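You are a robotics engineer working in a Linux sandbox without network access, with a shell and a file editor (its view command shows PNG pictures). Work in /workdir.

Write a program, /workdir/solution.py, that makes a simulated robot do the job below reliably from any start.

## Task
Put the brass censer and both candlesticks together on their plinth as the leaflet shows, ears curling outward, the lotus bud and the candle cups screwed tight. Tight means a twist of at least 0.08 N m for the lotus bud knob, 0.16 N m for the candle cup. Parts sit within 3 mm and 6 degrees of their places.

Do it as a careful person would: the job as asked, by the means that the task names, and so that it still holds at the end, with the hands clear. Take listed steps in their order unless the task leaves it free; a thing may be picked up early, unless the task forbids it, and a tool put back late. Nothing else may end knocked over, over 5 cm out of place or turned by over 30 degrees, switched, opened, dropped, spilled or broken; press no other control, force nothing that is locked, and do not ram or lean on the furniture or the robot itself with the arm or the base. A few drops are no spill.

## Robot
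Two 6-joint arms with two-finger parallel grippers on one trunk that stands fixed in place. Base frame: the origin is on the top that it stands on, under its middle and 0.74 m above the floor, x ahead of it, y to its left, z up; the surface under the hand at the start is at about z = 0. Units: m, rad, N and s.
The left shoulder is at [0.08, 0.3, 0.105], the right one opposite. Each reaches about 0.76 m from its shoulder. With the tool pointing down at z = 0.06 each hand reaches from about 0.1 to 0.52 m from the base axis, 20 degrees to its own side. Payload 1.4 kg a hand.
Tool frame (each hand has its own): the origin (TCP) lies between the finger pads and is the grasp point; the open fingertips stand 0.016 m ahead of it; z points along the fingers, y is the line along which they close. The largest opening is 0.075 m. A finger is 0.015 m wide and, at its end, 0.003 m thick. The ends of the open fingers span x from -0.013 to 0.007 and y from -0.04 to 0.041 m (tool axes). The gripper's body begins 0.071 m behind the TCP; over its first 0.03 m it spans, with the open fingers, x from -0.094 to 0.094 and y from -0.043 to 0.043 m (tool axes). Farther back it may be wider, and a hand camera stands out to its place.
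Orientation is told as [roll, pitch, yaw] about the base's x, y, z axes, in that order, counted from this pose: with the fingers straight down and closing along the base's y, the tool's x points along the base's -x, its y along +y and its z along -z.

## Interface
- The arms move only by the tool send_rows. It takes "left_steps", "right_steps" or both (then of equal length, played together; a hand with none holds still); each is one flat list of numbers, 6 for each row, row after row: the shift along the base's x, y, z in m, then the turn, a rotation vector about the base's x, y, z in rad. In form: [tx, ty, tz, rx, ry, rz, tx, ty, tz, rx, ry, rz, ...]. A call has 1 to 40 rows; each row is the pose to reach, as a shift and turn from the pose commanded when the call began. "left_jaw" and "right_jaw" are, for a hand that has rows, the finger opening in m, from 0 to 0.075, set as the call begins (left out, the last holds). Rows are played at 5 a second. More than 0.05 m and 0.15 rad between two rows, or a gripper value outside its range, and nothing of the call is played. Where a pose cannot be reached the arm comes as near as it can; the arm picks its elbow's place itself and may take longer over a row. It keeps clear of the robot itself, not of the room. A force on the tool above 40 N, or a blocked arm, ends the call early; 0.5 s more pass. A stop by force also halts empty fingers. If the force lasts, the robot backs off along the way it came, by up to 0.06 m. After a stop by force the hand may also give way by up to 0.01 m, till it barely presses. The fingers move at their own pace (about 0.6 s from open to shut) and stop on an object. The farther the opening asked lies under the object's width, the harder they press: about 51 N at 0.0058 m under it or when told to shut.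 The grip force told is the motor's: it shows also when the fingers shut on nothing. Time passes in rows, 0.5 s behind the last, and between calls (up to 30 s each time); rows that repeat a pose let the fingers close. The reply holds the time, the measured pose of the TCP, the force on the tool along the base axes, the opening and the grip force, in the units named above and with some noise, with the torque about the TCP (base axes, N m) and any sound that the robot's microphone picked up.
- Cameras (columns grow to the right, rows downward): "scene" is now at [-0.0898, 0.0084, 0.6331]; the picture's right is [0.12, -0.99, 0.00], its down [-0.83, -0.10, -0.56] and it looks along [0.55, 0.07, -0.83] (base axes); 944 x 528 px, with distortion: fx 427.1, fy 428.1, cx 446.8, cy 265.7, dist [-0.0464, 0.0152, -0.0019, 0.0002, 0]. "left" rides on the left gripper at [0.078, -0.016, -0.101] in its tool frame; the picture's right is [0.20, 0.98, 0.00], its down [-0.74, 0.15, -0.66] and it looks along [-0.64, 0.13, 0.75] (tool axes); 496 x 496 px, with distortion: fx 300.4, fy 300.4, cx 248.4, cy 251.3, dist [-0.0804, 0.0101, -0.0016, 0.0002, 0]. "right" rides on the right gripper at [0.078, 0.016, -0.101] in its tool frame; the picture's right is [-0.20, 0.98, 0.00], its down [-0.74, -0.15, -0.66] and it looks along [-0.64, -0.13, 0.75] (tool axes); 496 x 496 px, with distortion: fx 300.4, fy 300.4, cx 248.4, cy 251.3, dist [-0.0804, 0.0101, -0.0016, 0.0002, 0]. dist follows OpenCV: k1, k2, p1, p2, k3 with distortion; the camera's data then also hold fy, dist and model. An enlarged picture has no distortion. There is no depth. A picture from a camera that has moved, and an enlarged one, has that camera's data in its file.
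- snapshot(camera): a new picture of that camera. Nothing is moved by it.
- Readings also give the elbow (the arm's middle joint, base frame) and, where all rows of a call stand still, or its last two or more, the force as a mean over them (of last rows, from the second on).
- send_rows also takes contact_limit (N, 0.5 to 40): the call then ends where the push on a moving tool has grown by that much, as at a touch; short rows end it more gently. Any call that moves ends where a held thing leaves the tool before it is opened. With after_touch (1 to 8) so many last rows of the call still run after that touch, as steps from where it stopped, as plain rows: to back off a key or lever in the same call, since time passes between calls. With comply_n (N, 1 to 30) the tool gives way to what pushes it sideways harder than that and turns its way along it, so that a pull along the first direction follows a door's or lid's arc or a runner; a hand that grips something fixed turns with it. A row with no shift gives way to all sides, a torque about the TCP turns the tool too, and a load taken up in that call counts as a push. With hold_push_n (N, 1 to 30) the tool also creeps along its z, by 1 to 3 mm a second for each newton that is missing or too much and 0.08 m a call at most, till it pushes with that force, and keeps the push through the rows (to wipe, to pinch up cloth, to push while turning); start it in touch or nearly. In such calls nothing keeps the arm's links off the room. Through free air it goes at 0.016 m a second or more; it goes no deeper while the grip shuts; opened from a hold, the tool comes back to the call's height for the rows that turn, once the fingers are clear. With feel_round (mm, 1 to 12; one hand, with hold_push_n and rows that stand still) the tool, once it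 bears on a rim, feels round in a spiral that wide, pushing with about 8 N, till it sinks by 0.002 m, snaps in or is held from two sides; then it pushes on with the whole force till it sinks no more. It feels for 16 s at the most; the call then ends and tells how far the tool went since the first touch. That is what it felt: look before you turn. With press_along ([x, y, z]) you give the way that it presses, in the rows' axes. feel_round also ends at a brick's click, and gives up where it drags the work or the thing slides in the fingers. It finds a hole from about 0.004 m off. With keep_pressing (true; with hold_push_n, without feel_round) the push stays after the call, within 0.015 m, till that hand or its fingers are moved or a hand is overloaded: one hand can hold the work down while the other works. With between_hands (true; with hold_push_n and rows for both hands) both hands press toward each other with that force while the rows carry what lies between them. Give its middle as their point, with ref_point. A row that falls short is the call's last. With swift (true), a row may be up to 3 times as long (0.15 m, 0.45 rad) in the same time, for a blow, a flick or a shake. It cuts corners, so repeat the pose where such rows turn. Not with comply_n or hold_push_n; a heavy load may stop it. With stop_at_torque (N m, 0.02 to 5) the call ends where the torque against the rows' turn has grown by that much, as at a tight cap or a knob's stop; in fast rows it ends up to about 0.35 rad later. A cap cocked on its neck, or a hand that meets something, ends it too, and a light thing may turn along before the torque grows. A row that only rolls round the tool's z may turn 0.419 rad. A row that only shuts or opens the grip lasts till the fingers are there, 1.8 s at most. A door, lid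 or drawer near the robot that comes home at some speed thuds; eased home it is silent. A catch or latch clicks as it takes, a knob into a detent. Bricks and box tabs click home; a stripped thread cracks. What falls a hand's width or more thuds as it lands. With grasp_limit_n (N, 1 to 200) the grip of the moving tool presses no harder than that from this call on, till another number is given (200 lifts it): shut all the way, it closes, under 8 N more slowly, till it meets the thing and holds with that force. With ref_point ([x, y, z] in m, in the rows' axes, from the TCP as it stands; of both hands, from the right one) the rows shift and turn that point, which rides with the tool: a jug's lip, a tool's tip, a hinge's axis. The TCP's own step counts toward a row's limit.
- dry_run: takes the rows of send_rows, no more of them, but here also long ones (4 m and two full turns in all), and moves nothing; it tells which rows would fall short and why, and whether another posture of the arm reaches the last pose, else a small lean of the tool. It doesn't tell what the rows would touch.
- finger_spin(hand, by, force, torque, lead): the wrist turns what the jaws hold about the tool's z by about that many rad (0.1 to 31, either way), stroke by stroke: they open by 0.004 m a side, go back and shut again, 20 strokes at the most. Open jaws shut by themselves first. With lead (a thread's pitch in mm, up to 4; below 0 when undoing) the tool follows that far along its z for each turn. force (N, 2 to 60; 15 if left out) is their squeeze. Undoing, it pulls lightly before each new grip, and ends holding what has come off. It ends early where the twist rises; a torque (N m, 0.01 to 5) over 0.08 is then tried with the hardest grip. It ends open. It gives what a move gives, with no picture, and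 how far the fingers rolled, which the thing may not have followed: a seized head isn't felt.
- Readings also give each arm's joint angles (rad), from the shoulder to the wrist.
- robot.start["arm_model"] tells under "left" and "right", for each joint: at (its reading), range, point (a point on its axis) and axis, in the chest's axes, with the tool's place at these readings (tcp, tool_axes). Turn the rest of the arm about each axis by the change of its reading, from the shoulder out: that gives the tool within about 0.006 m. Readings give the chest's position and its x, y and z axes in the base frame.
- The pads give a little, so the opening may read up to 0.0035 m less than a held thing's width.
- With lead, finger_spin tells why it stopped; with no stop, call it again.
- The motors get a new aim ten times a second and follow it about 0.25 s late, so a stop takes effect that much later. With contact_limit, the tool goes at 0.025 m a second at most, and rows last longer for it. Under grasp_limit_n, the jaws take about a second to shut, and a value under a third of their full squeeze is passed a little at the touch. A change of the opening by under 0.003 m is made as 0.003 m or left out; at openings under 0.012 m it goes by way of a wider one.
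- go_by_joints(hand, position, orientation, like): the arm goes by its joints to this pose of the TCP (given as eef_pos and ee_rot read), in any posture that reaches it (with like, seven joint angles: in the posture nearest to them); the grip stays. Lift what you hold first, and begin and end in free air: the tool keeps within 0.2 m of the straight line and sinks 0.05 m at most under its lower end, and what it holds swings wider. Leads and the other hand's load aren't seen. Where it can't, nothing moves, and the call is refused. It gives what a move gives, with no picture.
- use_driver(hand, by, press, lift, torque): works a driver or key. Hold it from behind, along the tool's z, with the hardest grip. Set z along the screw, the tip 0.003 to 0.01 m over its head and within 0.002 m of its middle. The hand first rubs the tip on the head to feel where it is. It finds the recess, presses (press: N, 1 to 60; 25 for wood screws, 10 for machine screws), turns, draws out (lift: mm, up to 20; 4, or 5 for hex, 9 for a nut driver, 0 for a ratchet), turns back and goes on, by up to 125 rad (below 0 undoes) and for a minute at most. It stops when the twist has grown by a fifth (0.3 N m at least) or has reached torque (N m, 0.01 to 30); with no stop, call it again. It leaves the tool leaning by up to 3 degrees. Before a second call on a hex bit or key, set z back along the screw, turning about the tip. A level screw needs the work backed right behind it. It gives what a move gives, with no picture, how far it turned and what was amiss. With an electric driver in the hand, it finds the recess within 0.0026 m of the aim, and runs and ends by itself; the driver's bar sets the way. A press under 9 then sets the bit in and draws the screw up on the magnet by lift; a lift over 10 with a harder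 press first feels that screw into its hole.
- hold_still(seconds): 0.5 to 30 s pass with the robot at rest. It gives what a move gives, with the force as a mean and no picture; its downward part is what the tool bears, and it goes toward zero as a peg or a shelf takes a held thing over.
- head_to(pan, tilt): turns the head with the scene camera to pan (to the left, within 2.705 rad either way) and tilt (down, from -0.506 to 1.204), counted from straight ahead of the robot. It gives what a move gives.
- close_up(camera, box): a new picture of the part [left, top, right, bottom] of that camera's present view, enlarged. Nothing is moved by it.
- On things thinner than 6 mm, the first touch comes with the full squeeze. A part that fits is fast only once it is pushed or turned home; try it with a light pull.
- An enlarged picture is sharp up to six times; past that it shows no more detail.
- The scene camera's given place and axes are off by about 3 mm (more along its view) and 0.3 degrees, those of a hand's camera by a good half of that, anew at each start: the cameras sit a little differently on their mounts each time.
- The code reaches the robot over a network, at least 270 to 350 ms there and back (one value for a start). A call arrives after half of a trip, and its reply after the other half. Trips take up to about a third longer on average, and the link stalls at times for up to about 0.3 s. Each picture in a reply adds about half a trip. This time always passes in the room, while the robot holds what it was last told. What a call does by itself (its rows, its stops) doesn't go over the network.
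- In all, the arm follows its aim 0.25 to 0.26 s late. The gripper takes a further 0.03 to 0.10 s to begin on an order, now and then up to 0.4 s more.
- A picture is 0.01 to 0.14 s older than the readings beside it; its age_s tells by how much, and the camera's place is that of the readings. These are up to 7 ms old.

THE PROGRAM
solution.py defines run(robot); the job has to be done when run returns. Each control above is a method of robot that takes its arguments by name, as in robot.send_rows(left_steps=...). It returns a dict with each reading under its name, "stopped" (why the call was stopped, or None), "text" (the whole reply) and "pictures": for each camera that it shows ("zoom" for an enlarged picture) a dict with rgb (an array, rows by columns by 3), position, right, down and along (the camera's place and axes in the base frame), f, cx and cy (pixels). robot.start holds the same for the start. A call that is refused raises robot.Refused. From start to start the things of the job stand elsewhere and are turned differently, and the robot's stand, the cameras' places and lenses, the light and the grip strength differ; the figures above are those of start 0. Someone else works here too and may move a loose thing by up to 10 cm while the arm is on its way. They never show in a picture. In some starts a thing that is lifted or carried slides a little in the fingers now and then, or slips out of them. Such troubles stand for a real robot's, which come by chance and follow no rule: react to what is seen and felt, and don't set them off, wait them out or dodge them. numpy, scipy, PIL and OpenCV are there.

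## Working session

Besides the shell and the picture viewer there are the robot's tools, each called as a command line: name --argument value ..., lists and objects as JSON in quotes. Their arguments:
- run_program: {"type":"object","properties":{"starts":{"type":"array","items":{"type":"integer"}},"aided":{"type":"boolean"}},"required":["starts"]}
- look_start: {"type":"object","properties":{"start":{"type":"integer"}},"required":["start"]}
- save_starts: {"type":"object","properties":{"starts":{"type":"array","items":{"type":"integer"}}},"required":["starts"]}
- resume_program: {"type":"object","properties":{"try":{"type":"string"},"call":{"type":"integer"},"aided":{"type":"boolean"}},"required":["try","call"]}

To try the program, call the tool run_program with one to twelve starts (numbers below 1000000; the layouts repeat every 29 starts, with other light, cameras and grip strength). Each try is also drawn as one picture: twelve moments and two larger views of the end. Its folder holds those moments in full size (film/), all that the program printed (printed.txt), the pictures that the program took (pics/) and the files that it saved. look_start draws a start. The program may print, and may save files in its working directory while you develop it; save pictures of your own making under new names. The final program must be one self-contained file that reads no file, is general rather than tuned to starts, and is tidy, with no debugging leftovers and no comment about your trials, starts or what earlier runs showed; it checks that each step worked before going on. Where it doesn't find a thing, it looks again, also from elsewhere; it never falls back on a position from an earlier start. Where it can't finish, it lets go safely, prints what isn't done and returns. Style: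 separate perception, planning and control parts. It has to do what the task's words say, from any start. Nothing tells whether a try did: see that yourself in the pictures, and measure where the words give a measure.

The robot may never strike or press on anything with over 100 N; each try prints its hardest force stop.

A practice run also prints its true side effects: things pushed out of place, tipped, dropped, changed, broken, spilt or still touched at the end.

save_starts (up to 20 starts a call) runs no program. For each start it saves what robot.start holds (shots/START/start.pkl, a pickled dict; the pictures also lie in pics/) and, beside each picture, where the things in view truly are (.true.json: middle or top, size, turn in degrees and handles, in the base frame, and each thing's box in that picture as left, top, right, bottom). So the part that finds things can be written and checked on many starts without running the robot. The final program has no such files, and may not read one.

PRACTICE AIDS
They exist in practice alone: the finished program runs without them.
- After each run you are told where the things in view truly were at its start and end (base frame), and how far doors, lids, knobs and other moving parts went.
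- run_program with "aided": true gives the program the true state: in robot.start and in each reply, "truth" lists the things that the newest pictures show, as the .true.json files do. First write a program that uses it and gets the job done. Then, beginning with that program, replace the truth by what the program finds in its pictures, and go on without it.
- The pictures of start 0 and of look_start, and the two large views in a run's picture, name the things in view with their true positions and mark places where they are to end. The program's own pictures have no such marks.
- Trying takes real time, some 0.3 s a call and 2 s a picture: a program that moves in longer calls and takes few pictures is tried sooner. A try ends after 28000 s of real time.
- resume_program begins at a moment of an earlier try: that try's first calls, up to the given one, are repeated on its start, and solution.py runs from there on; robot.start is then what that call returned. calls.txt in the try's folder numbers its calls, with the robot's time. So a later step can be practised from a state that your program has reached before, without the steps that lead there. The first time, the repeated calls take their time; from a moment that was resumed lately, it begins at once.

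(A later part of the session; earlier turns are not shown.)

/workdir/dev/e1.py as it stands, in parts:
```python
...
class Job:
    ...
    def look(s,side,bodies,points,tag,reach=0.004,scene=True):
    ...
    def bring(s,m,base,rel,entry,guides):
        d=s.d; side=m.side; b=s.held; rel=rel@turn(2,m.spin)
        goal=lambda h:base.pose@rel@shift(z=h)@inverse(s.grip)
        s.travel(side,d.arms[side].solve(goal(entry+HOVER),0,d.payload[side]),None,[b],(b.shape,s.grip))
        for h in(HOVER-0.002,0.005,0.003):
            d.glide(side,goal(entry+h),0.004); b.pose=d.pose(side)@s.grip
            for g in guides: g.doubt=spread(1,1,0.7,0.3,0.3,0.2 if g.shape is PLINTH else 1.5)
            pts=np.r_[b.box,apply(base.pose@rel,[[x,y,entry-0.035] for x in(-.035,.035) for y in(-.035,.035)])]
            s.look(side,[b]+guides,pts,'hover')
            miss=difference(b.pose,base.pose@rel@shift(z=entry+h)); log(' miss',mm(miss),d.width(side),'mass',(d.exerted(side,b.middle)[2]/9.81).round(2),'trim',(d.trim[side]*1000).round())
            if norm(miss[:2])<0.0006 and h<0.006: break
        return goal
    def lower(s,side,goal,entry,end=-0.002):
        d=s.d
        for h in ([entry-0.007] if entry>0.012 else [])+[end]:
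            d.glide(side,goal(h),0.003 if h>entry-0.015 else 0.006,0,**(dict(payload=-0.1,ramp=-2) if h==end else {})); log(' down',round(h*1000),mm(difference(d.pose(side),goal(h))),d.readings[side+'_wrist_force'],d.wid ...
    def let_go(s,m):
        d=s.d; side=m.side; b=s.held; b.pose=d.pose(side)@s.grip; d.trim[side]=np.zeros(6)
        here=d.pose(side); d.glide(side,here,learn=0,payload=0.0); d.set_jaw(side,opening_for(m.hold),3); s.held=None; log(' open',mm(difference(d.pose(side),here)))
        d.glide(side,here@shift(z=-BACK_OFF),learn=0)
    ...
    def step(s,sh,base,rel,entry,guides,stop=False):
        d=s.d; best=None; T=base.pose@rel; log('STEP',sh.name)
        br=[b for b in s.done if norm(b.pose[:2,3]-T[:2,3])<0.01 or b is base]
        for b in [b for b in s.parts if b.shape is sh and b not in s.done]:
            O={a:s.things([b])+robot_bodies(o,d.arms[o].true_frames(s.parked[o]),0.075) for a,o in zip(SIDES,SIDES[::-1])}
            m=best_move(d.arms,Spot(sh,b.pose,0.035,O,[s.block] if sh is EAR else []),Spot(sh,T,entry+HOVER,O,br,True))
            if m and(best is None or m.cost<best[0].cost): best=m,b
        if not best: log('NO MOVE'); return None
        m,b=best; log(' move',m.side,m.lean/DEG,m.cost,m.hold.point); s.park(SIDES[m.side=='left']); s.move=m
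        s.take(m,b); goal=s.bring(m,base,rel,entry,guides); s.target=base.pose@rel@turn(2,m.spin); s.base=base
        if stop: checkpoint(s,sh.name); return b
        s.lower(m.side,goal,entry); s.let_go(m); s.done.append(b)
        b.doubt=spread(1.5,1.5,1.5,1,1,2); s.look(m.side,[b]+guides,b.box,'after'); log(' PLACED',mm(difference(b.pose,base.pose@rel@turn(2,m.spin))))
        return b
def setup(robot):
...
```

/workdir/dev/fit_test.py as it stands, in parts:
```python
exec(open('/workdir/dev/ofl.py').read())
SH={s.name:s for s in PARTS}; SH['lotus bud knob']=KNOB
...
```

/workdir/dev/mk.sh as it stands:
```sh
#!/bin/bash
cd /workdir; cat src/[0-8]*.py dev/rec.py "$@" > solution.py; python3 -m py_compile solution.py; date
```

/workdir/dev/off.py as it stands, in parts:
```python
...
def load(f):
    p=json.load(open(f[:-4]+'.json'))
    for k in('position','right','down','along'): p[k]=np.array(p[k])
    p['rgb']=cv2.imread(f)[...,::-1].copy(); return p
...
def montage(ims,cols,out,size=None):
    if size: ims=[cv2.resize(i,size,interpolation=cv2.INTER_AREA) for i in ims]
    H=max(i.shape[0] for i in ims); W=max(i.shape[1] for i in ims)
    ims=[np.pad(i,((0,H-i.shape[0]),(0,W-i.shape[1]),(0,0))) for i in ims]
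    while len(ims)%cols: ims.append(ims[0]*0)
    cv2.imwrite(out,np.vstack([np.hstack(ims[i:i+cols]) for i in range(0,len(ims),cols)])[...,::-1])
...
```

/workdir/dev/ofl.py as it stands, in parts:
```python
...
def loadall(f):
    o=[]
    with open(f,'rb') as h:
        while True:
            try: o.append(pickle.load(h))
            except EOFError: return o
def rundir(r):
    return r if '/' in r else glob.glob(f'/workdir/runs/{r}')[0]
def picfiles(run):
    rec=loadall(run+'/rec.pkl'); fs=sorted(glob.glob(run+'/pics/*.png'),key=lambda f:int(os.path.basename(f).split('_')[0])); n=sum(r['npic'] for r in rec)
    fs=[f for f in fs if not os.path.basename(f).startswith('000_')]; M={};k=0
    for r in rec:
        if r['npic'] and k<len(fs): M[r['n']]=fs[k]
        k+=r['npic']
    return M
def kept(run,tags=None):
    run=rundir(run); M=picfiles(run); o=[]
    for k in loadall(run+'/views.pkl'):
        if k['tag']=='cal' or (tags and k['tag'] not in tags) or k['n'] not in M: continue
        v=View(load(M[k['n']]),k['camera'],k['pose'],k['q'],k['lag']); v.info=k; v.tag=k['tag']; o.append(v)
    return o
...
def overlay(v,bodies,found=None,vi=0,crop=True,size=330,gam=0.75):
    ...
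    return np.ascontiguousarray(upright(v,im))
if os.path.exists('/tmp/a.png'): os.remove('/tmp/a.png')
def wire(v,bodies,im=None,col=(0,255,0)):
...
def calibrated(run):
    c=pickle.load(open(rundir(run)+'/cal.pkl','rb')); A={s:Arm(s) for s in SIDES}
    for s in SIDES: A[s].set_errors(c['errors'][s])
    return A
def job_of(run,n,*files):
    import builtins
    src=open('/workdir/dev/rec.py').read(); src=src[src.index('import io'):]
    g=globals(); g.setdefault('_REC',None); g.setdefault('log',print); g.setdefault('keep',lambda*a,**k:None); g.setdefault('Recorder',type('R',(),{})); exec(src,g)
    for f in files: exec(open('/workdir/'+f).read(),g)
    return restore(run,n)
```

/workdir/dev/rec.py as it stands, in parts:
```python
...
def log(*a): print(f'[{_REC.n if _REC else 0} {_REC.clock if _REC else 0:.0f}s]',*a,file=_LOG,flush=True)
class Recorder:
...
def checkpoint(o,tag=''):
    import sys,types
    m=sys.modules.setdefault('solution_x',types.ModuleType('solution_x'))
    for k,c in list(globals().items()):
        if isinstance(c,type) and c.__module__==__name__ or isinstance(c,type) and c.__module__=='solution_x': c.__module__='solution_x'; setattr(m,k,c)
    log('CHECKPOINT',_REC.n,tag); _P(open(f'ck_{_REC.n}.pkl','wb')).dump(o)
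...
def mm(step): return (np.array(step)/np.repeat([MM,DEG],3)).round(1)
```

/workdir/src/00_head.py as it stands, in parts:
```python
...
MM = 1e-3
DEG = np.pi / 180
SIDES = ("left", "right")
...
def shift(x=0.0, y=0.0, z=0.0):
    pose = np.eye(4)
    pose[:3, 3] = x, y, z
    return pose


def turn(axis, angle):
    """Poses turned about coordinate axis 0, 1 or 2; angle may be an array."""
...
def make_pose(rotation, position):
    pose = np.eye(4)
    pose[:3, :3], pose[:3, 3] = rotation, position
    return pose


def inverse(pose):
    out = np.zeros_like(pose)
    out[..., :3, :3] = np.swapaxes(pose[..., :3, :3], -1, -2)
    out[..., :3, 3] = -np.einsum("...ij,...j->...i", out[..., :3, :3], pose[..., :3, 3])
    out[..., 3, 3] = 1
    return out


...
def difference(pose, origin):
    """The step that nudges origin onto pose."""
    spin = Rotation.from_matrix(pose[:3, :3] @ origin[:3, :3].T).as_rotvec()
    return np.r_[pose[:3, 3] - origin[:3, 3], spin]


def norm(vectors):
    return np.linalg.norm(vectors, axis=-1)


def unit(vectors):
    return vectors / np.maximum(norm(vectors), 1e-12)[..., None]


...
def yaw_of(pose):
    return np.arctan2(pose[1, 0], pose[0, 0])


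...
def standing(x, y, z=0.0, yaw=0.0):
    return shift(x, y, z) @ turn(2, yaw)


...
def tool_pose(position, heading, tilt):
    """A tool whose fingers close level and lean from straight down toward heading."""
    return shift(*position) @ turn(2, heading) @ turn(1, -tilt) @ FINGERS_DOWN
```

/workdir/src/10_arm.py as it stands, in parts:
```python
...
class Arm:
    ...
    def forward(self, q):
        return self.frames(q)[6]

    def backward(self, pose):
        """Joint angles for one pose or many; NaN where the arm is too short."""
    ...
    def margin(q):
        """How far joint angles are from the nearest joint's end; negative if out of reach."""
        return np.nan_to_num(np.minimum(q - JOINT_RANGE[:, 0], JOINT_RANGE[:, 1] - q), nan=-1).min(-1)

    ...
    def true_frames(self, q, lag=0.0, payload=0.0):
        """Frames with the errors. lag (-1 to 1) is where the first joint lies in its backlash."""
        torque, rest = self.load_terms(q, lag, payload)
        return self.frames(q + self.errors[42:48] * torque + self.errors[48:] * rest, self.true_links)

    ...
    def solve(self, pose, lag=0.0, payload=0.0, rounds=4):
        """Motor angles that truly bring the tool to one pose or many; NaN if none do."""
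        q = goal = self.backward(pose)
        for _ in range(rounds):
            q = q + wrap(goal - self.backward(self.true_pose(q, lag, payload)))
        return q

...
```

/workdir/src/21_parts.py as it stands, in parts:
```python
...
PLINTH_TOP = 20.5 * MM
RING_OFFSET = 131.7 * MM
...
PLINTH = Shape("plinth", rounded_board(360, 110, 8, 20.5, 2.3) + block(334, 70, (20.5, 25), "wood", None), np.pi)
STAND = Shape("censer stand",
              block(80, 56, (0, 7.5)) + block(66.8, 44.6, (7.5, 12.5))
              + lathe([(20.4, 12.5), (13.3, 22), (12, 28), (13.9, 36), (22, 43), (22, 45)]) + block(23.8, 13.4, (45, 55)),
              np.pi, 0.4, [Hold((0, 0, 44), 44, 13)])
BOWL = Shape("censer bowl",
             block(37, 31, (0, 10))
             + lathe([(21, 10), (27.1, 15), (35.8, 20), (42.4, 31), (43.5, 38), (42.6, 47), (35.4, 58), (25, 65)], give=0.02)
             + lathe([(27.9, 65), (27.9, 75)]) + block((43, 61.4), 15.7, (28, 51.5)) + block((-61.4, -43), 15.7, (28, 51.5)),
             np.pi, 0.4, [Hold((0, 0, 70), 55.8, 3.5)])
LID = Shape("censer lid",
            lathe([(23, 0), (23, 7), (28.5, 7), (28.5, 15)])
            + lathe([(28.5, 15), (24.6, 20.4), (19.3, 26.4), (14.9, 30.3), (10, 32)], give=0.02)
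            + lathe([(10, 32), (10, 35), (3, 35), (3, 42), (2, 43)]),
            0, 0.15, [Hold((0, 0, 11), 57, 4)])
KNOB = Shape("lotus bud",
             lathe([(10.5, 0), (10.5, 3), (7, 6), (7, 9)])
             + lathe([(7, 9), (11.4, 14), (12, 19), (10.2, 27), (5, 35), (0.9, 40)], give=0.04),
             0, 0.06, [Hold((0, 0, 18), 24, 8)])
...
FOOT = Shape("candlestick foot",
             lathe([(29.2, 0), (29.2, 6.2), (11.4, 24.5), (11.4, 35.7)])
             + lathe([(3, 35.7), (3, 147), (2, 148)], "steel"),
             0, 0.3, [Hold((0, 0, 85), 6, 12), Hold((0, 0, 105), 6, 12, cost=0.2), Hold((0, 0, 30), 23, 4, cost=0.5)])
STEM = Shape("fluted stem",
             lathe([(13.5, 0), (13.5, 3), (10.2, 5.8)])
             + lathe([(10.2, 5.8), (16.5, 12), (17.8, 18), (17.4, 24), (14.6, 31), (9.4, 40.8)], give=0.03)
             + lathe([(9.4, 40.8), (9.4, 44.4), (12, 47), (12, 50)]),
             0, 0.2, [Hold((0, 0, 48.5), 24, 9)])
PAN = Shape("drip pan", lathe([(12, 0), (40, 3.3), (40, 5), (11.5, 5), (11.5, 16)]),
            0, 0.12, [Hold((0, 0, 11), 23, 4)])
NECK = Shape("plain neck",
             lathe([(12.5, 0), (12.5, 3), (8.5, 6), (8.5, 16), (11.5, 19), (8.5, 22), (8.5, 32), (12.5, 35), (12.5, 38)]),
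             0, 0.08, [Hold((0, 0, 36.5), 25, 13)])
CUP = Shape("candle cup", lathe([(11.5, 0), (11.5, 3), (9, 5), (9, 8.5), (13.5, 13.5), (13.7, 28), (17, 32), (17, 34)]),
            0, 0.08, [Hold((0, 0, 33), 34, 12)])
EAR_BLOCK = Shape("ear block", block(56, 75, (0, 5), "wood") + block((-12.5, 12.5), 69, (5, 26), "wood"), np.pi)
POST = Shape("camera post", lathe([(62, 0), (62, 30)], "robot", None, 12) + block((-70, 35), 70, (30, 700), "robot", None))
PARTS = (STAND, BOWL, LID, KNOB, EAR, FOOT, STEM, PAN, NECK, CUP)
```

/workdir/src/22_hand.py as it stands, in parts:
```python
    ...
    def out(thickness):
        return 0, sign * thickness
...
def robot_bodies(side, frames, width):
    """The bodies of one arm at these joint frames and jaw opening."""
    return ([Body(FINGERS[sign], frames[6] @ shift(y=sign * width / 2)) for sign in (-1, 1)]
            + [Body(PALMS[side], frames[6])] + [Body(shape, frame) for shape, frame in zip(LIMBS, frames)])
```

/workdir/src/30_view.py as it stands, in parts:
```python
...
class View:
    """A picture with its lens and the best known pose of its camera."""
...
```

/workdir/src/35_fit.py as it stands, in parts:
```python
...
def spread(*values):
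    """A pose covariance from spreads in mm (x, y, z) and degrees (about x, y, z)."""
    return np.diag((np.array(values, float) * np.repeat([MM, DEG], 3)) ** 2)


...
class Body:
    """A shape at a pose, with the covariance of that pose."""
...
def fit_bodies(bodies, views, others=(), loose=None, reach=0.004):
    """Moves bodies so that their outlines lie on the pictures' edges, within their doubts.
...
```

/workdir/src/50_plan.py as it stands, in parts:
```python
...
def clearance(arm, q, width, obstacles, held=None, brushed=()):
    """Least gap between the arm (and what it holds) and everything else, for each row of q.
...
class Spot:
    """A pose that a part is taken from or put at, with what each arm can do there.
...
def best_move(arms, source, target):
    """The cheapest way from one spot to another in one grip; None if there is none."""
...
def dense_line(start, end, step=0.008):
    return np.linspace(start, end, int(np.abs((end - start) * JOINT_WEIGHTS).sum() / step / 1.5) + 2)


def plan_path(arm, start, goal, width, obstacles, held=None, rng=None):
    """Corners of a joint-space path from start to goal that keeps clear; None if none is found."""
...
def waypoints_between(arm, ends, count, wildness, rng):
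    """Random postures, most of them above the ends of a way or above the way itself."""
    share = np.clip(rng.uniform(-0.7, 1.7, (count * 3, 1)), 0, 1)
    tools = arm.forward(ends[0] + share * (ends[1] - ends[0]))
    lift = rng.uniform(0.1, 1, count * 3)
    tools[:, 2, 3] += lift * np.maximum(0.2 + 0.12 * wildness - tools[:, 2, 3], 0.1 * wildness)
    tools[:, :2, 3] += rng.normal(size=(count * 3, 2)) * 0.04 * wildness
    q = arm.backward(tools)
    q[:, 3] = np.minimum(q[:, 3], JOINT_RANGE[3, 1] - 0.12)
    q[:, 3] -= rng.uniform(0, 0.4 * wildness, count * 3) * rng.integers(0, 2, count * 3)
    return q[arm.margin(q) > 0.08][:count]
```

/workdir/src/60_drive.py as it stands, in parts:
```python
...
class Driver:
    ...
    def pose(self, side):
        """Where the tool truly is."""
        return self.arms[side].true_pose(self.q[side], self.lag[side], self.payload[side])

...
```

run_program --starts '[4,9]' --aided true

```text
start 4: the program ran to its end; ended at 138 s after 101 calls; force stops 0; side effects: none; picture: runs/011_start4/film.png
truly, at the start (base frame, m): altar plinth middle [0.31, 0.167, 0.013], turned -88.0 degrees; censer stand middle [0.419, 0.175, 0.028], turned -92.0 degrees; censer bowl middle [0.471, 0.605, 0.038], turned 2.0 degrees; censer ear middle [0.246, -0.132, 0.048], turned -100.0 degrees; censer ear middle [0.29, -0.14, 0.048], turned -100.0 degrees; censer lid middle [0.401, -0.083, 0.022], turned -82.0 degrees; candlestick foot middle [0.417, 0.413, 0.074], turned 11.0 degrees; fluted stem middle [0.105, 0.624, 0.025], turned 57.0 degrees; drip pan middle [0.221, 0.446, 0.008], turned -137.0 degrees; plain neck middle [0.261, 0.582, 0.019], turned 97.0 degrees; candlestick foot middle [0.431,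 0.061, 0.074], turned -2.0 degrees; fluted stem middle [0.083, -0.085, 0.025], turned -57.0 degrees; drip pan middle [0.3, -0.235, 0.008], turned -105.0 degrees; plain neck middle [0.513, -0.157, 0.019], turned -44.0 degrees; lotus bud knob middle [0.205, -0.339, 0.013], turned -65.0 degrees; candle cup middle [0.2, 0.568, 0.017], turned 109.0 degrees
truly, at the end (base frame, m): altar plinth middle [0.31, 0.167, 0.013], turned -88.0 degrees; censer stand middle [0.309, 0.167, 0.048], turned -88.0 degrees; censer bowl middle [0.309, 0.168, 0.103], turned -88.0 degrees; censer ear middle [0.246, -0.132, 0.048], turned -100.0 degrees; censer ear middle [0.29, -0.14, 0.048], turned -100.0 degrees; candlestick foot middle [0.417, 0.413, 0.074], turned 11.0 degrees; drip pan middle [0.221, 0.446, 0.008], turned -137.0 degrees; plain neck middle [0.261, 0.582, 0.019], turned 97.0 degrees; candlestick foot middle [0.431, 0.061, 0.074], turned -2.0 degrees; fluted stem middle [0.083, -0.085, 0.025], turned -57.0 degrees; drip pan middle [0.3, -0.235, 0.008], turned -105.0 degrees; plain neck middle [0.513, -0.157, 0.019], turned -44.0 degrees; lotus bud knob middle [0.205, -0.34, 0.013], turned -64.0 degrees; candle cup middle [0.2, 0.568, 0.017], turned 109.0 degrees; candle cup middle [0.609, -0.087, 0.017], turned -5.0 degrees; altar set leaflet middle [0.618, 0.18, 0.133], turned -90.0 degrees

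start 9: the program ran to its end; ended at 109 s after 73 calls; force stops 0; side effects: al pan is still touched; picture: runs/011_start9/film.png
truly, at the start (base frame, m): altar plinth middle [0.272, 0.0, 0.013], turned -90.0 degrees; censer stand middle [0.453, 0.013, 0.028], turned -133.0 degrees; censer bowl middle [0.225, 0.308, 0.038], turned -78.0 degrees; censer ear middle [0.295, -0.25, 0.048], turned -79.0 degrees; censer ear middle [0.339, -0.242, 0.048], turned -79.0 degrees; censer lid middle [0.172, -0.434, 0.022], turned -85.0 degrees; candlestick foot middle [0.147, 0.038, 0.074], turned -80.0 degrees; drip pan middle [0.543, 0.396, 0.008], turned -103.0 degrees; plain neck middle [0.358, 0.313, 0.019], turned 87.0 degrees; candlestick foot middle [0.401, -0.336, 0.074], turned -142.0 degrees; fluted stem middle [0.113, -0.16, 0.025], turned -70.0 degrees; drip pan middle [0.557, -0.367, 0.008], turned 107.0 degrees; plain neck middle [0.381, -0.157, 0.019], turned -63.0 degrees; candle cup middle [0.426, 0.423, 0.017], turned 80.0 degrees; candle cup middle [0.479, -0.235, 0.017], turned -40.0 degrees; ear block middle [0.315, -0.236, 0.013], turned -79.0 degrees
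truly, at the end (base frame, m): altar plinth middle [0.272, 0.0, 0.013], turned -90.0 degrees; censer stand middle [0.453, 0.013, 0.028], turned -133.0 degrees; censer bowl middle [0.225, 0.308, 0.038], turned -78.0 degrees; censer ear middle [0.295, -0.25, 0.048], turned -79.0 degrees; censer ear middle [0.339, -0.242, 0.048], turned -79.0 degrees; censer lid middle [0.172, -0.434, 0.022], turned -85.0 degrees; candlestick foot middle [0.272, -0.132, 0.094], turned -106.0 degrees; drip pan middle [0.542, 0.394, 0.039], turned -103.0 degrees; plain neck middle [0.358, 0.313, 0.019], turned 87.0 degrees; candlestick foot middle [0.401, -0.336, 0.074], turned -142.0 degrees; fluted stem middle [0.272, -0.132, 0.081], turned -27.0 degrees; drip pan middle [0.557, -0.367, 0.008], turned 107.0 degrees; plain neck middle [0.381, -0.157, 0.019], turned -63.0 degrees; lotus bud knob middle [0.383, -0.555, 0.013], turned -67.0 degrees; candle cup middle [0.426, 0.423, 0.017], turned 80.0 degrees; candle cup middle [0.479, -0.235, 0.017], turned -40.0 degrees
EXC
```

```bash
cd /workdir && tail -n +6 runs/011_start4/log.txt | cut -c1-150 | grep -v 'path '; tail -n +6 runs/011_start9/log.txt | cut -c1-150| grep -v 'path '
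```

```text
[13 14s] CHECKPOINT 13 setup
[13 14s] STEP censer stand
[13 14s]  move left 22.5 0.21125063527634513 [0.    0.    0.044]
[16 21s]   pre censer stand [ 1.5 -1.   1.  -0.1  0.1  0.3] 0.85 [169, 154]
[18 26s]  at grasp [-0.8 -0.2 -0.6 -0.   0.2 -0.2]
[19 27s]  shut 0.0428 52.1 [-0.4 -0.1 -0.6  0.1  0.  -0.1]
[20 29s]  mass 0.31484346166793836
[20 29s]  lifted [-2.   0.1 -3.4 -0.   0.2  0.1] [-0.5, 0.2, -5.3] 0.0428
[22 29s]   inhand censer stand [ 0.3  0.7  0.3 -0.1  0.   0.1] 0.86 [165, 131]
[26 34s]   hover censer stand [-0.2  0.1  0.  -0.1  0.1  0. ] 0.78 [158, 126]
[26 34s]   hover plinth [ 0.5  0.   0.9 -0.  -0.2 -0.1] 0.88 [92, 110]
[26 34s]  miss [-0.3 -0.2 -1.4 -0.1  0.2 -0.1] 0.0428 mass 0.39 trim [-3.  1. -2.  3. -1. -0.]
[29 36s]   hover censer stand [-0.   0.1  0.1 -0.1 -0.  -0. ] 0.78 [158, 126]
[29 36s]   hover plinth [-0.2 -0.   0.1 -0.   0.  -0. ] 0.88 [90, 109]
[29 36s]  miss [-0.2 -0.3  1.5 -0.2  0.1  0. ] 0.0428 mass 0.16 trim [-1.  1.  3. -2.  2. -2.]
[30 39s]  down -2 [-0.3 -0.   2.6  0.1  0.2 -0. ] [1.4, 1.2, 4.9] 0.0428
[32 42s]  open [ 0.2  0.  -0.   0.   0.   0. ]
[35 44s]   after censer stand [ 1.1 -0.4 -0.9  0.1 -0.1 -0.1] 0.8 [101, 139]
[35 44s]   after plinth [-0.  -0.   0.3  0.1 -0.   0. ] 0.89 [36, 57]
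[35 44s]  PLACED [ 0.7 -0.3 -0.6  0.1  0.2 -0.1]
[35 44s] STEP censer bowl
[35 44s]  move left 37.5 0.25949721826146505 [0.   0.   0.07]
[38 49s]   pre censer bowl [-1.6  0.1  1.5  0.4  0.3  0.3] 0.82 [187, 80]
[40 54s]  at grasp [-0.4 -0.3 -0.4 -0.2  0.2  0.1]
[41 55s]  shut 0.0552 51.9 [ 0.6 -0.1  0.2 -0.3 -0.1  0.3]
[42 57s]  mass 0.5491415085975007
[42 57s]  lifted [-2.3 -2.2 -7.5 -1.2  1.1  0.1] [-3.3, -3.6, -7.3] 0.0552
[44 57s]   inhand censer bowl [-0.1 -0.2  0.9 -0.1  0.  -0. ] 0.78 [176, 53]
[48 66s]   hover censer bowl [-0.7  0.1  0.2  0.1  0.4  0.3] 0.82 [135, 118]
[48 66s]   hover censer stand [-1.3  1.1  1.5  0.3  1.2  0.2] 0.83 [55, 120]
[48 66s]  miss [-4.6  1.2 -5.1  0.5  0.1 -0.1] 0.0552 mass 0.29 trim [-0. -3. -3. -6. -1.  2.]
[51 68s]   hover censer bowl [ 0.6 -0.2 -0.2 -0.1 -0.2  0.1] 0.82 [137, 121]
[51 68s]   hover censer stand [ 0.3  0.2 -0.   0.2  0.6  0.4] 0.83 [57, 122]
[51 68s]  miss [-2.7  1.5 -3.4 -0.1 -0.  -0.5] 0.0552 mass 0.69 trim [ 2. -6. -6. -9.  2.  5.]
[54 70s]   hover censer bowl [-0.3  0.2  0.1  0.1  0.2  0.2] 0.81 [137, 123]
[54 70s]   hover censer stand [-1.  -0.9  0.2 -0.1  0.1 -0.1] 0.83 [60, 124]
[54 70s]  miss [-0.9  1.6 -1.7  0.4  0.5  0.1] 0.0552 mass 0.71 trim [  2.  -7.  -7. -11.   2.   5.]
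[55 74s]  down -2 [-2.4  1.2  2.4  0.2  0.2  0.3] [0.4, 0.2, 2.6] 0.0552
[57 76s]  open [-0.1  0.4 -0.2  0.1 -0.   0. ]
[60 78s]   after censer bowl [ 0.4  0.2 -0.8 -0.7 -2.1 -0.4] 0.8 [152, 118]
[60 78s]   after censer stand [ 0.1  0.1  0.2  0.   0.  -0. ] 0.83 [32, 112]
[60 78s]  PLACED [-2.4  1.7 -0.6 -0.5 -1.9 -0. ]
[60 78s] STEP censer lid
[60 78s]  move left 37.5 0.3122406761906044 [0.    0.    0.011]
[63 83s]   pre censer lid [ 2.8 -2.3  1.5  0.5  0.4  0.6] 0.77 [149, 50]
[65 87s]  at grasp [-0.5  0.  -0.4 -0.   0.2  0.2]
[66 90s]  shut 0.0556 51.8 [-0.5 -0.2 -0.1  0.   0.3  0.1]
[67 92s]  mass 0.13737129076203833
[67 92s]  lifted [-0.8  0.6 -2.9  0.4  0.3 -0.1] [-0.2, -0.2, -2.5] 0.0556
[69 92s]   inhand censer lid [ 0.4  0.6  0.4 -0.4 -0.4  0.2] 0.81 [132, 60]
[73 97s]   hover censer lid [-1.8  0.5  0.1 -0.1  0.1 -0.1] 0.81 [91, 12]
[73 97s]   hover censer bowl [ 0.1  0.2  0.  -0.  -0.2  0. ] 0.79 [153, 128]
[73 97s]  miss [-0.8  0.7  0.8 -0.   0.1 -0. ] 0.0556 mass -0.13 trim [ 1.  0.  1. -0.  0.  1.]
[76 99s]   hover censer lid [-0.1  0.1  0.1  0.  -0.4 -0.3] 0.84 [91, 10]
[76 99s]   hover censer bowl [-0.2 -0.3 -0.3  0.1 -0.1  0. ] 0.79 [158, 126]
[76 99s]  miss [ 0.1  0.2  0.6 -0.1 -0.2 -0.4] 0.0556 mass -0.11 trim [ 1.  0.  3. -1.  1. -0.]
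[77 102s]  down -2 [-0.7 -0.   2.   0.1 -0.3 -0. ] [-1.2, 2.3, -0.2] 0.0556
[79 105s]  open [-0.3  0.2 -0.1 -0.1 -0.   0. ]
[82 107s]   after censer lid [-0.   0.3  0.3 -0.1  0.4  1.3] 0.82 [87, 14]
[82 107s]   after censer bowl [ 0.2 -0.1  0.3 -0.2 -0.2 -0.1] 0.79 [79, 117]
[82 107s]  PLACED [-0.6  0.1  0.1  0.2  0.2  1.4]
[82 107s] STEP lotus bud
[82 107s]  move left -37.5 1.6116508576317372 [0.    0.    0.018]
[85 113s]   pre lotus bud [ 0.6 -0.3  2.5  0.1  1.3  1. ] 0.85 [215, 72]
[86 116s] send_rows says None ["left hand out of reach, approached as far as the arm can: row 3 (row 3: the arm would meet the robot's body; short by 
[87 117s] send_rows says None ["left hand out of reach, approached as far as the arm can: row 3 (row 3: the arm would meet the robot's body; short by 
[87 117s]  at grasp [-3.2 16.3 14.4  0.  -0.5 -0.3]
[88 119s]  shut 0.0 40.1 [-3.2 15.8 13.9  0.1 -0.4 -0.3]
[89 121s]  mass -0.42922541941283454
[89 121s]  lifted [-1.5  7.   9.2 -0.8 -0.5 -0.2] [0.5, 2.6, 0.0] 0.0
[91 121s]   inhand lotus bud [-0.   0.3  2.  -1.9 -0.9  0.2] 0.2 [165, 42]
[95 130s]   hover lotus bud [0. 0. 0. 0. 0. 0.] 0.0 []
[95 130s]   hover censer lid [-0.1 -0.4 -0.1  0.   0.  -0. ] 0.08 [26]
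[95 130s]  miss [-2.8 20.2 19.6 -0.   0.  -1.3] 0.0 mass -0.62 trim [ 26.  48.  17. -36.   6.  45.]
[98 134s]   hover lotus bud [0. 0. 0. 0. 0. 0.] 0.0 []
[98 134s]   hover censer lid [0. 0. 0. 0. 0. 0.] 0.0 []
[98 134s]  miss [-1.7  8.3  7.3  0.3 -0.  -1. ] 0.0 mass -0.4 trim [ 34.  72.  16. -48.   6.  65.]
[101 137s]   hover lotus bud [0. 0. 0. 0. 0. 0.] 0.0 []
[101 137s]   hover censer lid [0. 0. 0. 0. 0. 0.] 0.0 []
[101 137s]  miss [-1.9  3.5  2.2  0.2  0.1 -0.5] 0.0 mass -0.28 trim [ 36.  82.  14. -55.   7.  71.]
[101 137s] CHECKPOINT 101 lotus bud
[13 16s] CHECKPOINT 13 setup
[13 16s] STEP candlestick foot
[13 16s]  move left 67.5 0.7318943486602829 [0.    0.    0.085]
[16 26s]   pre candlestick foot [-0.1  0.7  2.  -0.  -0.2  0.3] 0.81 [152, 162]
[18 31s]  at grasp [ 0.4  0.6 -0.2  0.1 -0.2  0.1]
[19 33s]  shut 0.0053 55.1 [ 0.3  0.3 -1.1  0.2 -0.1  0.2]
[20 35s]  mass 0.2587174730436672
[20 35s]  lifted [-0.3  0.6 -0.1 -0.   0.1 -0.2] [-0.6, 0.3, -3.7] 0.0053
[22 35s]   inhand candlestick foot [ 1.4 -0.2 -0.4  0.2 -0.4  0.2] 0.82 [95, 90]
[26 41s]   hover candlestick foot [ 0.1  0.1 -0.1  0.3  0.6  0.5] 0.79 [71, 64]
[26 41s]   hover plinth [ 1.5  0.9  0.1 -0.   0.1 -0. ] 0.89 [101]
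[26 41s]  miss [ 0.3 -1.3  1.  -0.   0.4  1. ] 0.0053 mass 0.34 trim [ 1.  1. -3.  7. -2. -2.]
[29 44s]   hover candlestick foot [ 0.5 -0.6 -0.2 -0.4  0.1  0.3] 0.78 [73, 65]
[29 44s]   hover plinth [ 0.  -0.7 -0.  -0.1  0.1 -0. ] 0.89 [101]
[29 44s]  miss [ 2.  -2.   4.2 -0.4 -0.3  0.4] 0.0053 mass -0.15 trim [ 0.  2.  5.  1. -4. -2.]
[32 47s]   hover candlestick foot [-1.   1.3  0.4  0.4 -0.2 -0.4] 0.76 [73, 65]
[32 47s]   hover plinth [-0.6  1.  -0.2 -0.1 -0.1  0. ] 0.89 [101]
[32 47s]  miss [ 0.2 -0.8  2.6  0.2 -0.3 -0.4] 0.0053 mass 0.02 trim [-0.  3.  3.  6. -4. -2.]
[33 50s]  down -2 [-0.6 -0.2  4.1 -0.1 -0.3 -0.3] [-1.2, 0.7, 5.6] 0.0055
[35 53s]  open [-0.  -0.2  0.2 -0.2 -0.  -0. ]
[38 55s]   after candlestick foot [-0.1 -0.6  0.2 -0.4 -0.4  0.7] 0.72 [110, 135]
[38 55s]   after plinth [-0.1  0.4 -0.   0.  -0.   0. ] 0.89 [49]
[38 55s]  PLACED [-0.3 -1.4  2.4 -0.6 -0.6  0.3]
[38 55s] STEP fluted stem
[38 55s]  move left 52.5 0.45427136282373054 [0.     0.     0.0485]
[41 59s]   pre fluted stem [ 0.9 -0.1  2.  -0.  -0.1 -0.3] 0.82 [190, 164]
[43 64s]  at grasp [-0.8  0.1 -0.6  0.1  0.   0.1]
[44 66s]  shut 0.0227 55.2 [-0.7 -0.7  0.4 -0.1  0.1  0.2]
[45 68s]  mass 0.13543470945186442
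[45 68s]  lifted [ 1.4 -2.2  2.1 -0.7 -0.1 -0.2] [-0.7, 1.8, -2.4] 0.0227
[47 68s]   inhand fluted stem [ 0.6 -0.5  0.2 -0.4 -0.2  0. ] 0.85 [161, 87]
[51 74s]   hover fluted stem [-0.3  0.2  0.   0.   0.1 -0.1] 0.87 [173, 61]
[51 74s]   hover candlestick foot [ 0.5  1.4 -0.5  0.8  0.2  0.8] 0.67 [48, 121]
[51 74s]  miss [ 0.6 -1.3  3.7 -1.3 -0.5 -0.9] 0.0227 mass -0.17 trim [-0.  0.  3.  5. -0.  1.]
[54 76s]   hover fluted stem [ 0.2 -0.1 -0.1 -0.1 -0.4 -0.2] 0.86 [173, 62]
[54 76s]   hover candlestick foot [-0.2 -0.8 -0.8 -0.2  0.  -0.3] 0.76 [49, 122]
[54 76s]  miss [ 0.7 -1.3  3.2 -0.3 -0.5  0.1] 0.0227 mass 0.12 trim [ 0.  1.  4.  8.  1. -1.]
[57 79s]   hover fluted stem [ 0.1 -0.2 -0.  -0.   0.1  0. ] 0.86 [167, 59]
[57 79s]   hover candlestick foot [-0.4 -0.4  0.7  0.1  0.2  0.7] 0.76 [44, 123]
[57 79s]  miss [ 1.1 -0.2  0.7 -0.3 -0.2 -0.7] 0.0227 mass -0.2 trim [ 2.  1.  5.  9.  1. -1.]
[58 82s]  down 105 [-0.8 -0.1  0.9 -0.  -0.2 -0.2] [1.4, -1.2, -1.7] 0.0227
[59 87s]  down -2 [-1.3  0.6  1.8  0.1 -0.3  0.1] [-0.3, 1.3, 4.2] 0.0227
[61 90s]  open [-0.2  0.   0.2  0.  -0.   0. ]
[64 92s]   after fluted stem [-0.4  0.7  1.2 -1.   0.1 -1.1] 0.83 [120, 60]
[64 92s]   after candlestick foot [ 0.3 -0.8 -0.2 -0.1  0.   0.3] 0.73 [36, 58]
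[64 92s]  PLACED [-1.8  2.1  1.3 -0.8 -0.2 -1.3]
[64 92s] STEP drip pan
[64 92s]  move left 37.5 0.39069138019551236 [0.    0.    0.011]
[67 99s]   pre drip pan [ 0.1 -0.8  2.  -0.2  0.   0. ] 0.85 [177, 116]
[69 103s]  at grasp [-0.5  0.2 -0.2 -0.1 -0.1 -0. ]
[70 105s]  shut 0.0227 54.4 [ 1.2  0.4  0.6 -0.3 -0.1  0.3]
[71 107s]  mass 0.16475318051168697
[71 107s]  lifted [-0.4 -1.6 -3.   0.1  0.7 -0.1] [0.3, -0.5, -2.9] 0.0227
[73 107s]   inhand drip pan [-0.2  0.3  0.5 -0.  -0.1 -0.1] 0.82 [166, 127]
[73 107s] Traceback (most recent call last):
  File "solution.py", line 1602, in run
    for sh,z in((STEM,35.7),(PAN,85.7),(NECK,101.7),(CUP,139.7)): top=[j.step(sh,f,shift(z=z*MM),(148-z)*MM,[f]+top,sh is CUP)]
                                                                       ~~~~~~^^^^^^^^^^^^^^^^^^^^^^^^^^^^^^^^^^^^^^^^^^^^^^^^^
  File "solution.py", line 1575, in step
    s.take(m,b); goal=s.bring(m,base,rel,entry,guides); s.target=base.pose@rel@turn(2,m.spin); s.base=base
                      ~~~~~~~^^^^^^^^^^^^^^^^^^^^^^^^^
  File "solution.py", line 1546, in bring
    s.travel(side,d.arms[side].solve(goal(entry+HOVER),0,d.payload[side]),None,[b],(b.shape,s.grip))
    ~~~~~~~~^^^^^^^^^^^^^^^^^^^^^^^^^^^^^^^^^^^^^^^^^^^^^^^^^^^^^^^^^^^^^^^^^^^^^^^^^^^^^^^^^^^^^^^^
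  File "solution.py", line 1514, in travel
                     ^^^^^^^^^^^^^^^^^^^^^^^^
solution_x.Trouble: no path
```

```bash
cd /workdir && grep says runs/011_start4/log.txt | head -1 | cut -c1-700; cat >> dev/ofl.py <<'E'
def shapes(): return {s.name:s for s in list(PARTS)+[PLINTH,EAR_BLOCK,POST]}
def looks(run,tags=None):
    V=kept(run,tags); G=[]
    for v in V:
        if 'prior' not in v.info: continue
        if G and all(np.allclose(a[1],b[1]) for a,b in zip(G[-1][0].info['post'],v.info['post'])) and G[-1][0].tag==v.tag and v.info['n']==G[-1][0].info['n']: G[-1].append(v)
        else: G.append([v])
    M=picfiles(rundir(run))
    for g in G:
        ns=[n for n in sorted(M) if n<=g[0].info['n']]
        zs=[n for n in ns if M[n].endswith('zoom.png')][-len(g):]
        for k,(v,n) in enumerate(zip(g,zs)):
            w=View(load(M[n]),v.camera,v.pose,v.q,v.lag); w.info=v.info; w.tag=v.tag; g[k]=w
    return G
def replay(g,A,refit=True,**kw):
    S=shapes(); i=g[0].info; B=[Body(S[n],p,c) for n,p,c in i['prior']]
    O=[Body(S[n],p) for n,p in i['others'] if n in S and n!='camera post']
    for s in SIDES: O+=robot_bodies(s,A[s].true_frames(i['qs'][s]),i['width'] if s==i['side'] else 0.075)
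    for v in g: v.pose=v.info['told']
    found,_=fit_bodies(B,g,O,[spread(.7,.7,.7,.03,.03,.03) if v.camera=='scene' else spread(.05,.05,.05,.01,.01,.01) for v in g],**kw)
    return B,O,found
E
cat > /tmp/p.py <<'E'
exec(open('/workdir/dev/ofl.py').read())
ims=[]
for r,ns in(('011_start4',(29,51,76)),('011_start9',(29,54,64))):
    A=calibrated(r)
    for g in looks(r):
        if g[0].info['n'] in ns:
            B,O,f=replay(g,A); ims+=[overlay(v,B,f,k,False,400) for k,v in enumerate(g)]
montage(ims,4,'/tmp/a.png')
E
python3 /tmp/p.py
```

```text
[86 116s] send_rows says None ["left hand out of reach, approached as far as the arm can: row 3 (row 3: the arm would meet the robot's body; short by 0.007 m and 0.0 rad)"]
```

View /tmp/a.png

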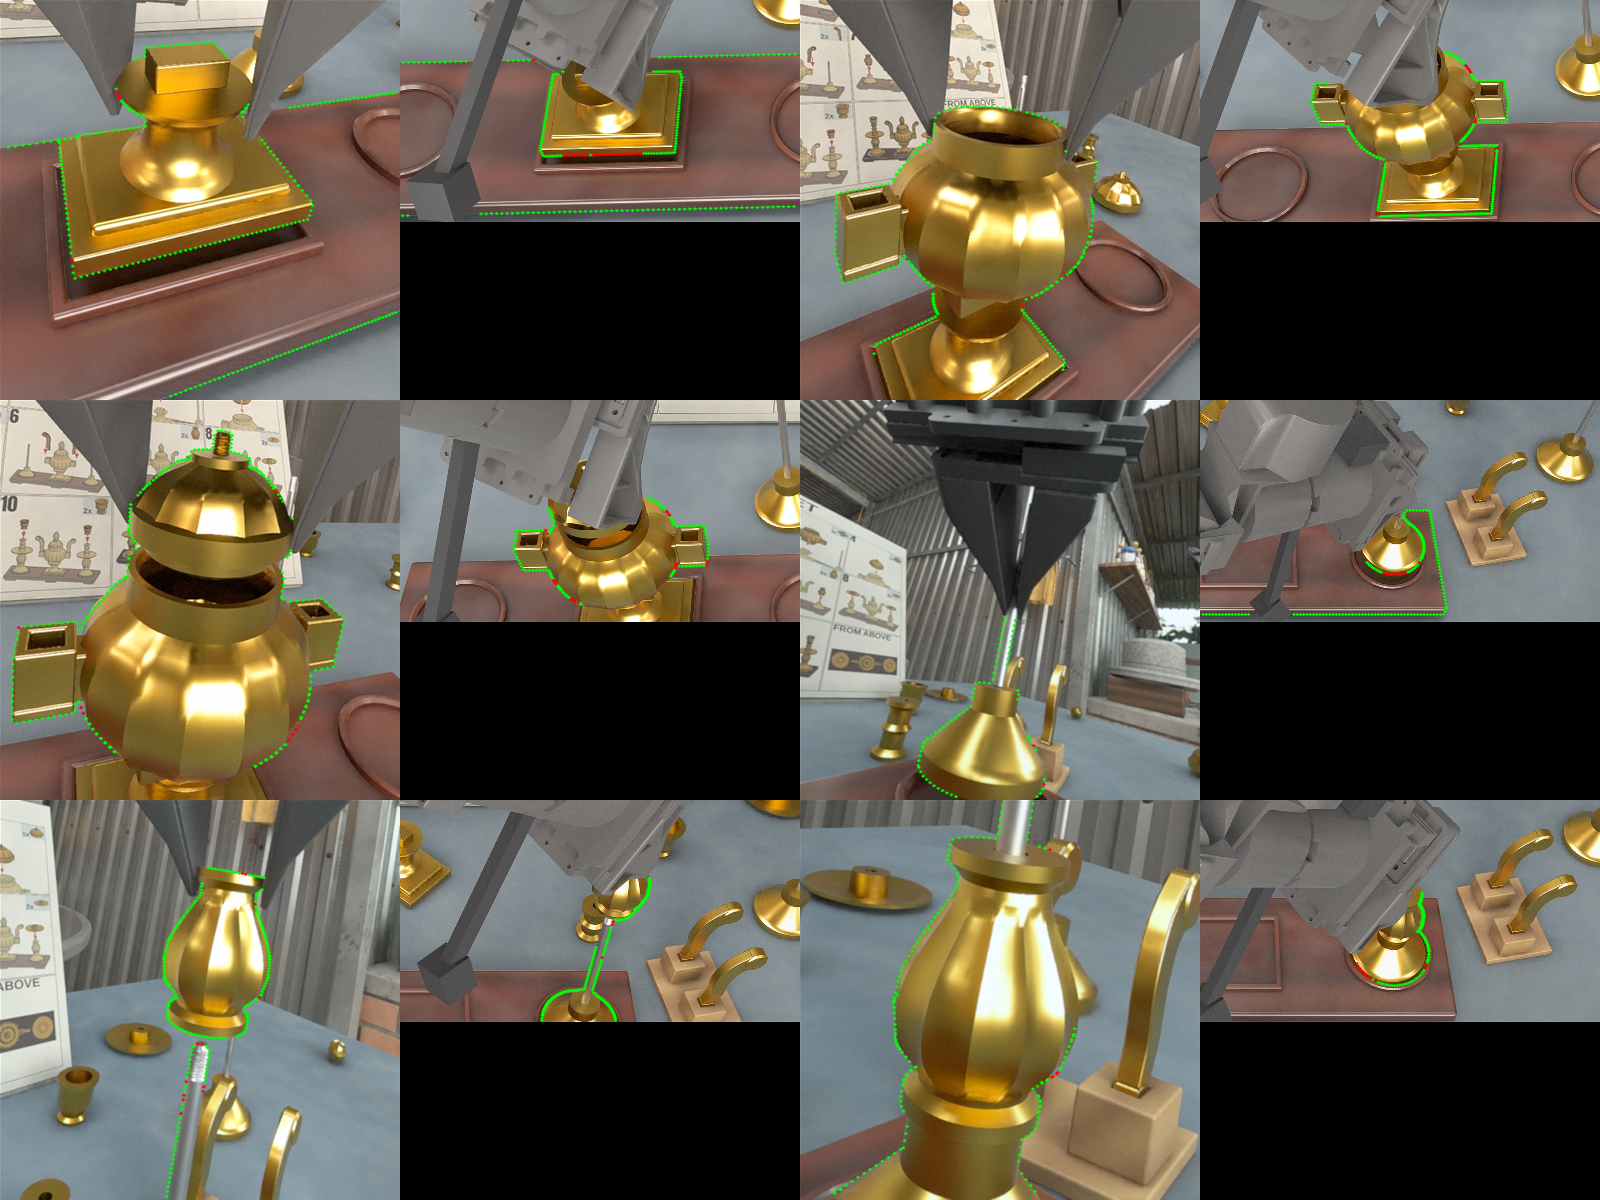

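```bash
cd /workdir && cat > /tmp/p.py <<'E'
exec(open('/workdir/dev/ofl.py').read())
j=job_of('011_start9',13,'dev/e1.py'); d=j.d; i=loadall('runs/011_start9/views.pkl')[-1]; S=shapes()
O=[Body(S[n],p) for n,p in i['others'] if n in S]+j.fixtures[-1:]+robot_bodies('right',d.arms['right'].true_frames(i['qs']['right']),0.075)
arm=d.arms['left']; grip=inverse(i['tool'])@i['post'][0][1]; foot=[b for b in O if b.shape is FOOT and b.pose[2,3]>0.01][0]
OO={'left':O,'right':O}; m=best_move({'left':arm},Spot(PAN,i['post'][0][1]@shift(z=-0.033),0.035,OO),Spot(PAN,foot.pose@shift(z=.0857),0.0723,OO,[b for b in O if b.shape in(STEM,FOOT) and b.pose[2,3]>0.01],True))
goal=foot.pose@shift(z=.0857+.0723)@turn(2,m.spin)@inverse(grip); q=arm.solve(goal); print(m.lean/DEG,m.spin/DEG,q,arm.margin(q),i['qs']['left'])
print(clearance(arm,dense_line(i['qs']['left'],q),0.0227,O,(PAN,grip))*1000)
t0=time.time(); print(plan_path(arm,i['qs']['left'],q,0.0227,O,(PAN,grip)),time.time()-t0)
E
python3 /tmp/p.py
```

```text
37.5 285.0 [1.1203 0.4436 1.0601 1.0007 1.6576 0.0791] 0.5352976170374286 [-0.1518  0.487   1.5888  0.4483  1.6956  0.0869]
[ 40.      40.      40.      40.      40.      40.      40.      40.      40.      40.      40.      37.9992  28.9891  19.3166   9.1478  -2.1754  -6.8256  -1.8663  -9.3885  -8.1398  -5.5258  -2.6684  -5.667   -3.3942
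  -0.5831 -15.844  -11.6489  -7.2112  -2.5335 -13.4684  -9.3209  -4.9343  -0.3112   0.9724   5.9666  11.1892  16.6367  22.3061  28.1936  34.2957  40.      40.      40.      40.      40.      40.      40.      40.
  40.      40.      40.      40.      40.      40.      29.9223  21.1583  13.4439  10.1431  11.6726  13.4439  15.0999  15.1704]
None 1.6208810806274414
```

```bash
cd /workdir && python3 - <<'E'
p='src/50_plan.py'; s=open(p).read()
s=s.replace('''    tools[:, :2, 3] += rng.normal(size=(count * 3, 2)) * 0.04 * wildness
''','''    outward = tools[:, :2, 3] - arm.base[:2]
    inward = np.maximum(norm(outward) - 0.22, 0) * np.maximum(rng.uniform(-1, 1, count * 3), 0) * min(2 * wildness, 1)
    tools[:, :2, 3] += rng.normal(size=(count * 3, 2)) * 0.03 * wildness - unit(outward) * inward[:, None]
''')
open(p,'w').write(s)
p='dev/e1.py'; s=open(p).read()
s=s.replace("g.doubt=spread(1,1,0.7,0.3,0.3,0.2 if g.shape is PLINTH else 1.5)","g.doubt=spread(1,1,0.7,0.12,0.12,0.2 if g.shape is PLINTH else 1.5)")
s=s.replace("        s.lower(m.side,goal,entry); s.let_go(m); s.done.append(b)\n        b.doubt=spread(1.5,1.5,1.5,1,1,2); s.look(m.side,[b]+guides,b.box,'after'); log(' PLACED',mm(difference(b.pose,base.pose@rel@turn(2,m.spin))))",
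"        s.lower(m.side,goal,entry); s.let_go(m); s.done.append(b); b.pose=standing(*b.pose[:3,3],yaw_of(b.pose))\n        b.doubt=spread(1.5,1.5,1.5,.12,.12,2); s.look(m.side,[b]+guides,b.box,'after'); log(' PLACED',mm(difference(b.pose,base.pose@rel@turn(2,m.spin))),b.pose[:3,3]*1000); checkpoint(s)")
open(p,'w').write(s)
E
python3 /tmp/p.py | tail -5
cat > dev/r1.py <<'E'
def probe(j):
    d=j.d; rng=np.random.default_rng(0); out=[]
    for side in SIDES:
        arm=d.arms[side]; sg=arm.sign
        for k in range(70):
            aim=[np.array([0,0.]),arm.base[:2],arm.base[:2]*[1,-1],np.array([0.06,0.])][k%4]
            for _ in range(3000):
                a=rng.uniform(-1.6,1.6); p0=np.r_[aim+0.26*np.array([np.cos(a),np.sin(a)]),rng.uniform(0.02,0.2)]; p1=np.r_[aim+rng.normal(size=2)*0.03,p0[2]]
                h=np.arctan2(*(p0[:2]-arm.base[:2])[::-1])+rng.normal()*0.5; T=tool_pose(p0,h,rng.uniform(-0.5,1.0))@turn(2,rng.normal()*0.7)
                Ts=np.array([make_pose(T[:3,:3],p) for p in np.linspace(p0,p1,33)]); Q=arm.backward(Ts); ok=arm.margin(Q)>0.03
                n=len(ok) if ok.all() else int(np.argmin(ok))
                if n>14 and clearance(arm,Q[:1],0.04,j.fixtures[:1]+j.robot(SIDES[side=='left']))[0]>0.039 and clearance(arm,Q[n-1:n],0.04,j.fixtures[:1]+j.robot(SIDES[side=='left']))[0]<0.01: break
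            mid=arm.forward(np.linspace(d.command[side],arm.backward(tool_pose([0.35,0.2*sg,0.22],0,0.6)),4)[1:])
            rows=np.r_[mid,Ts[:n]]; o=arm.forward(d.command[side])
            try: r=d.robot._r.dry_run(**{side+'_steps':np.ravel([difference(t,o) for t in rows]).tolist()})
            except Exception as e: log(e); continue
            out.append(dict(side=side,kind=k%4,Q=Q[:n],text=r['text'],qs=dict(d.q)))
    pickle.dump(out,open('probe.pkl','wb'))
def run(robot):
    robot=Recorder(robot); j=None
    try:
        j=setup(robot); P=j.plinth
        if abs(P.pose[1,3]-0.167)<0.01: probe(j)
        elif abs(P.pose[1,3]+0.02)<0.01:
            st=j.step(STAND,P,shift(z=PLINTH_TOP),.005,[P]); bo=j.step(BOWL,st,shift(z=.045),.010,[st]); li=j.step(LID,bo,shift(z=.068),.007,[bo])
            j.step(KNOB,li,shift(z=.035),.008,[li],True)
        else:
            f=j.step(FOOT,P,shift(RING_OFFSET,0,PLINTH_TOP),.005,[P]); top=[]
            for sh,z in((STEM,35.7),(PAN,85.7),(NECK,101.7),(CUP,139.7)): top=[j.step(sh,f,shift(z=z*MM),(148-z)*MM,[f]+top,sh is CUP)]
    except Exception: log(traceback.format_exc()); print('EXC'); checkpoint(j,'exc')
E
dev/mk.sh dev/tour.py dev/e1.py dev/r1.py
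```

```text
37.5 285.0 [1.1203 0.4436 1.0601 1.0007 1.6576 0.0791] 0.5352976170374286 [-0.1518  0.487   1.5888  0.4483  1.6956  0.0869]
[ 40.      40.      40.      40.      40.      40.      40.      40.      40.      40.      40.      37.9992  28.9891  19.3166   9.1478  -2.1754  -6.8256  -1.8663  -9.3885  -8.1398  -5.5258  -2.6684  -5.667   -3.3942
  -0.5831 -15.844  -11.6489  -7.2112  -2.5335 -13.4684  -9.3209  -4.9343  -0.3112   0.9724   5.9666  11.1892  16.6367  22.3061  28.1936  34.2957  40.      40.      40.      40.      40.      40.      40.      40.
  40.      40.      40.      40.      40.      40.      29.9223  21.1583  13.4439  10.1431  11.6726  13.4439  15.0999  15.1704]
None 1.720961093902588
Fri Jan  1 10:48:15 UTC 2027
```

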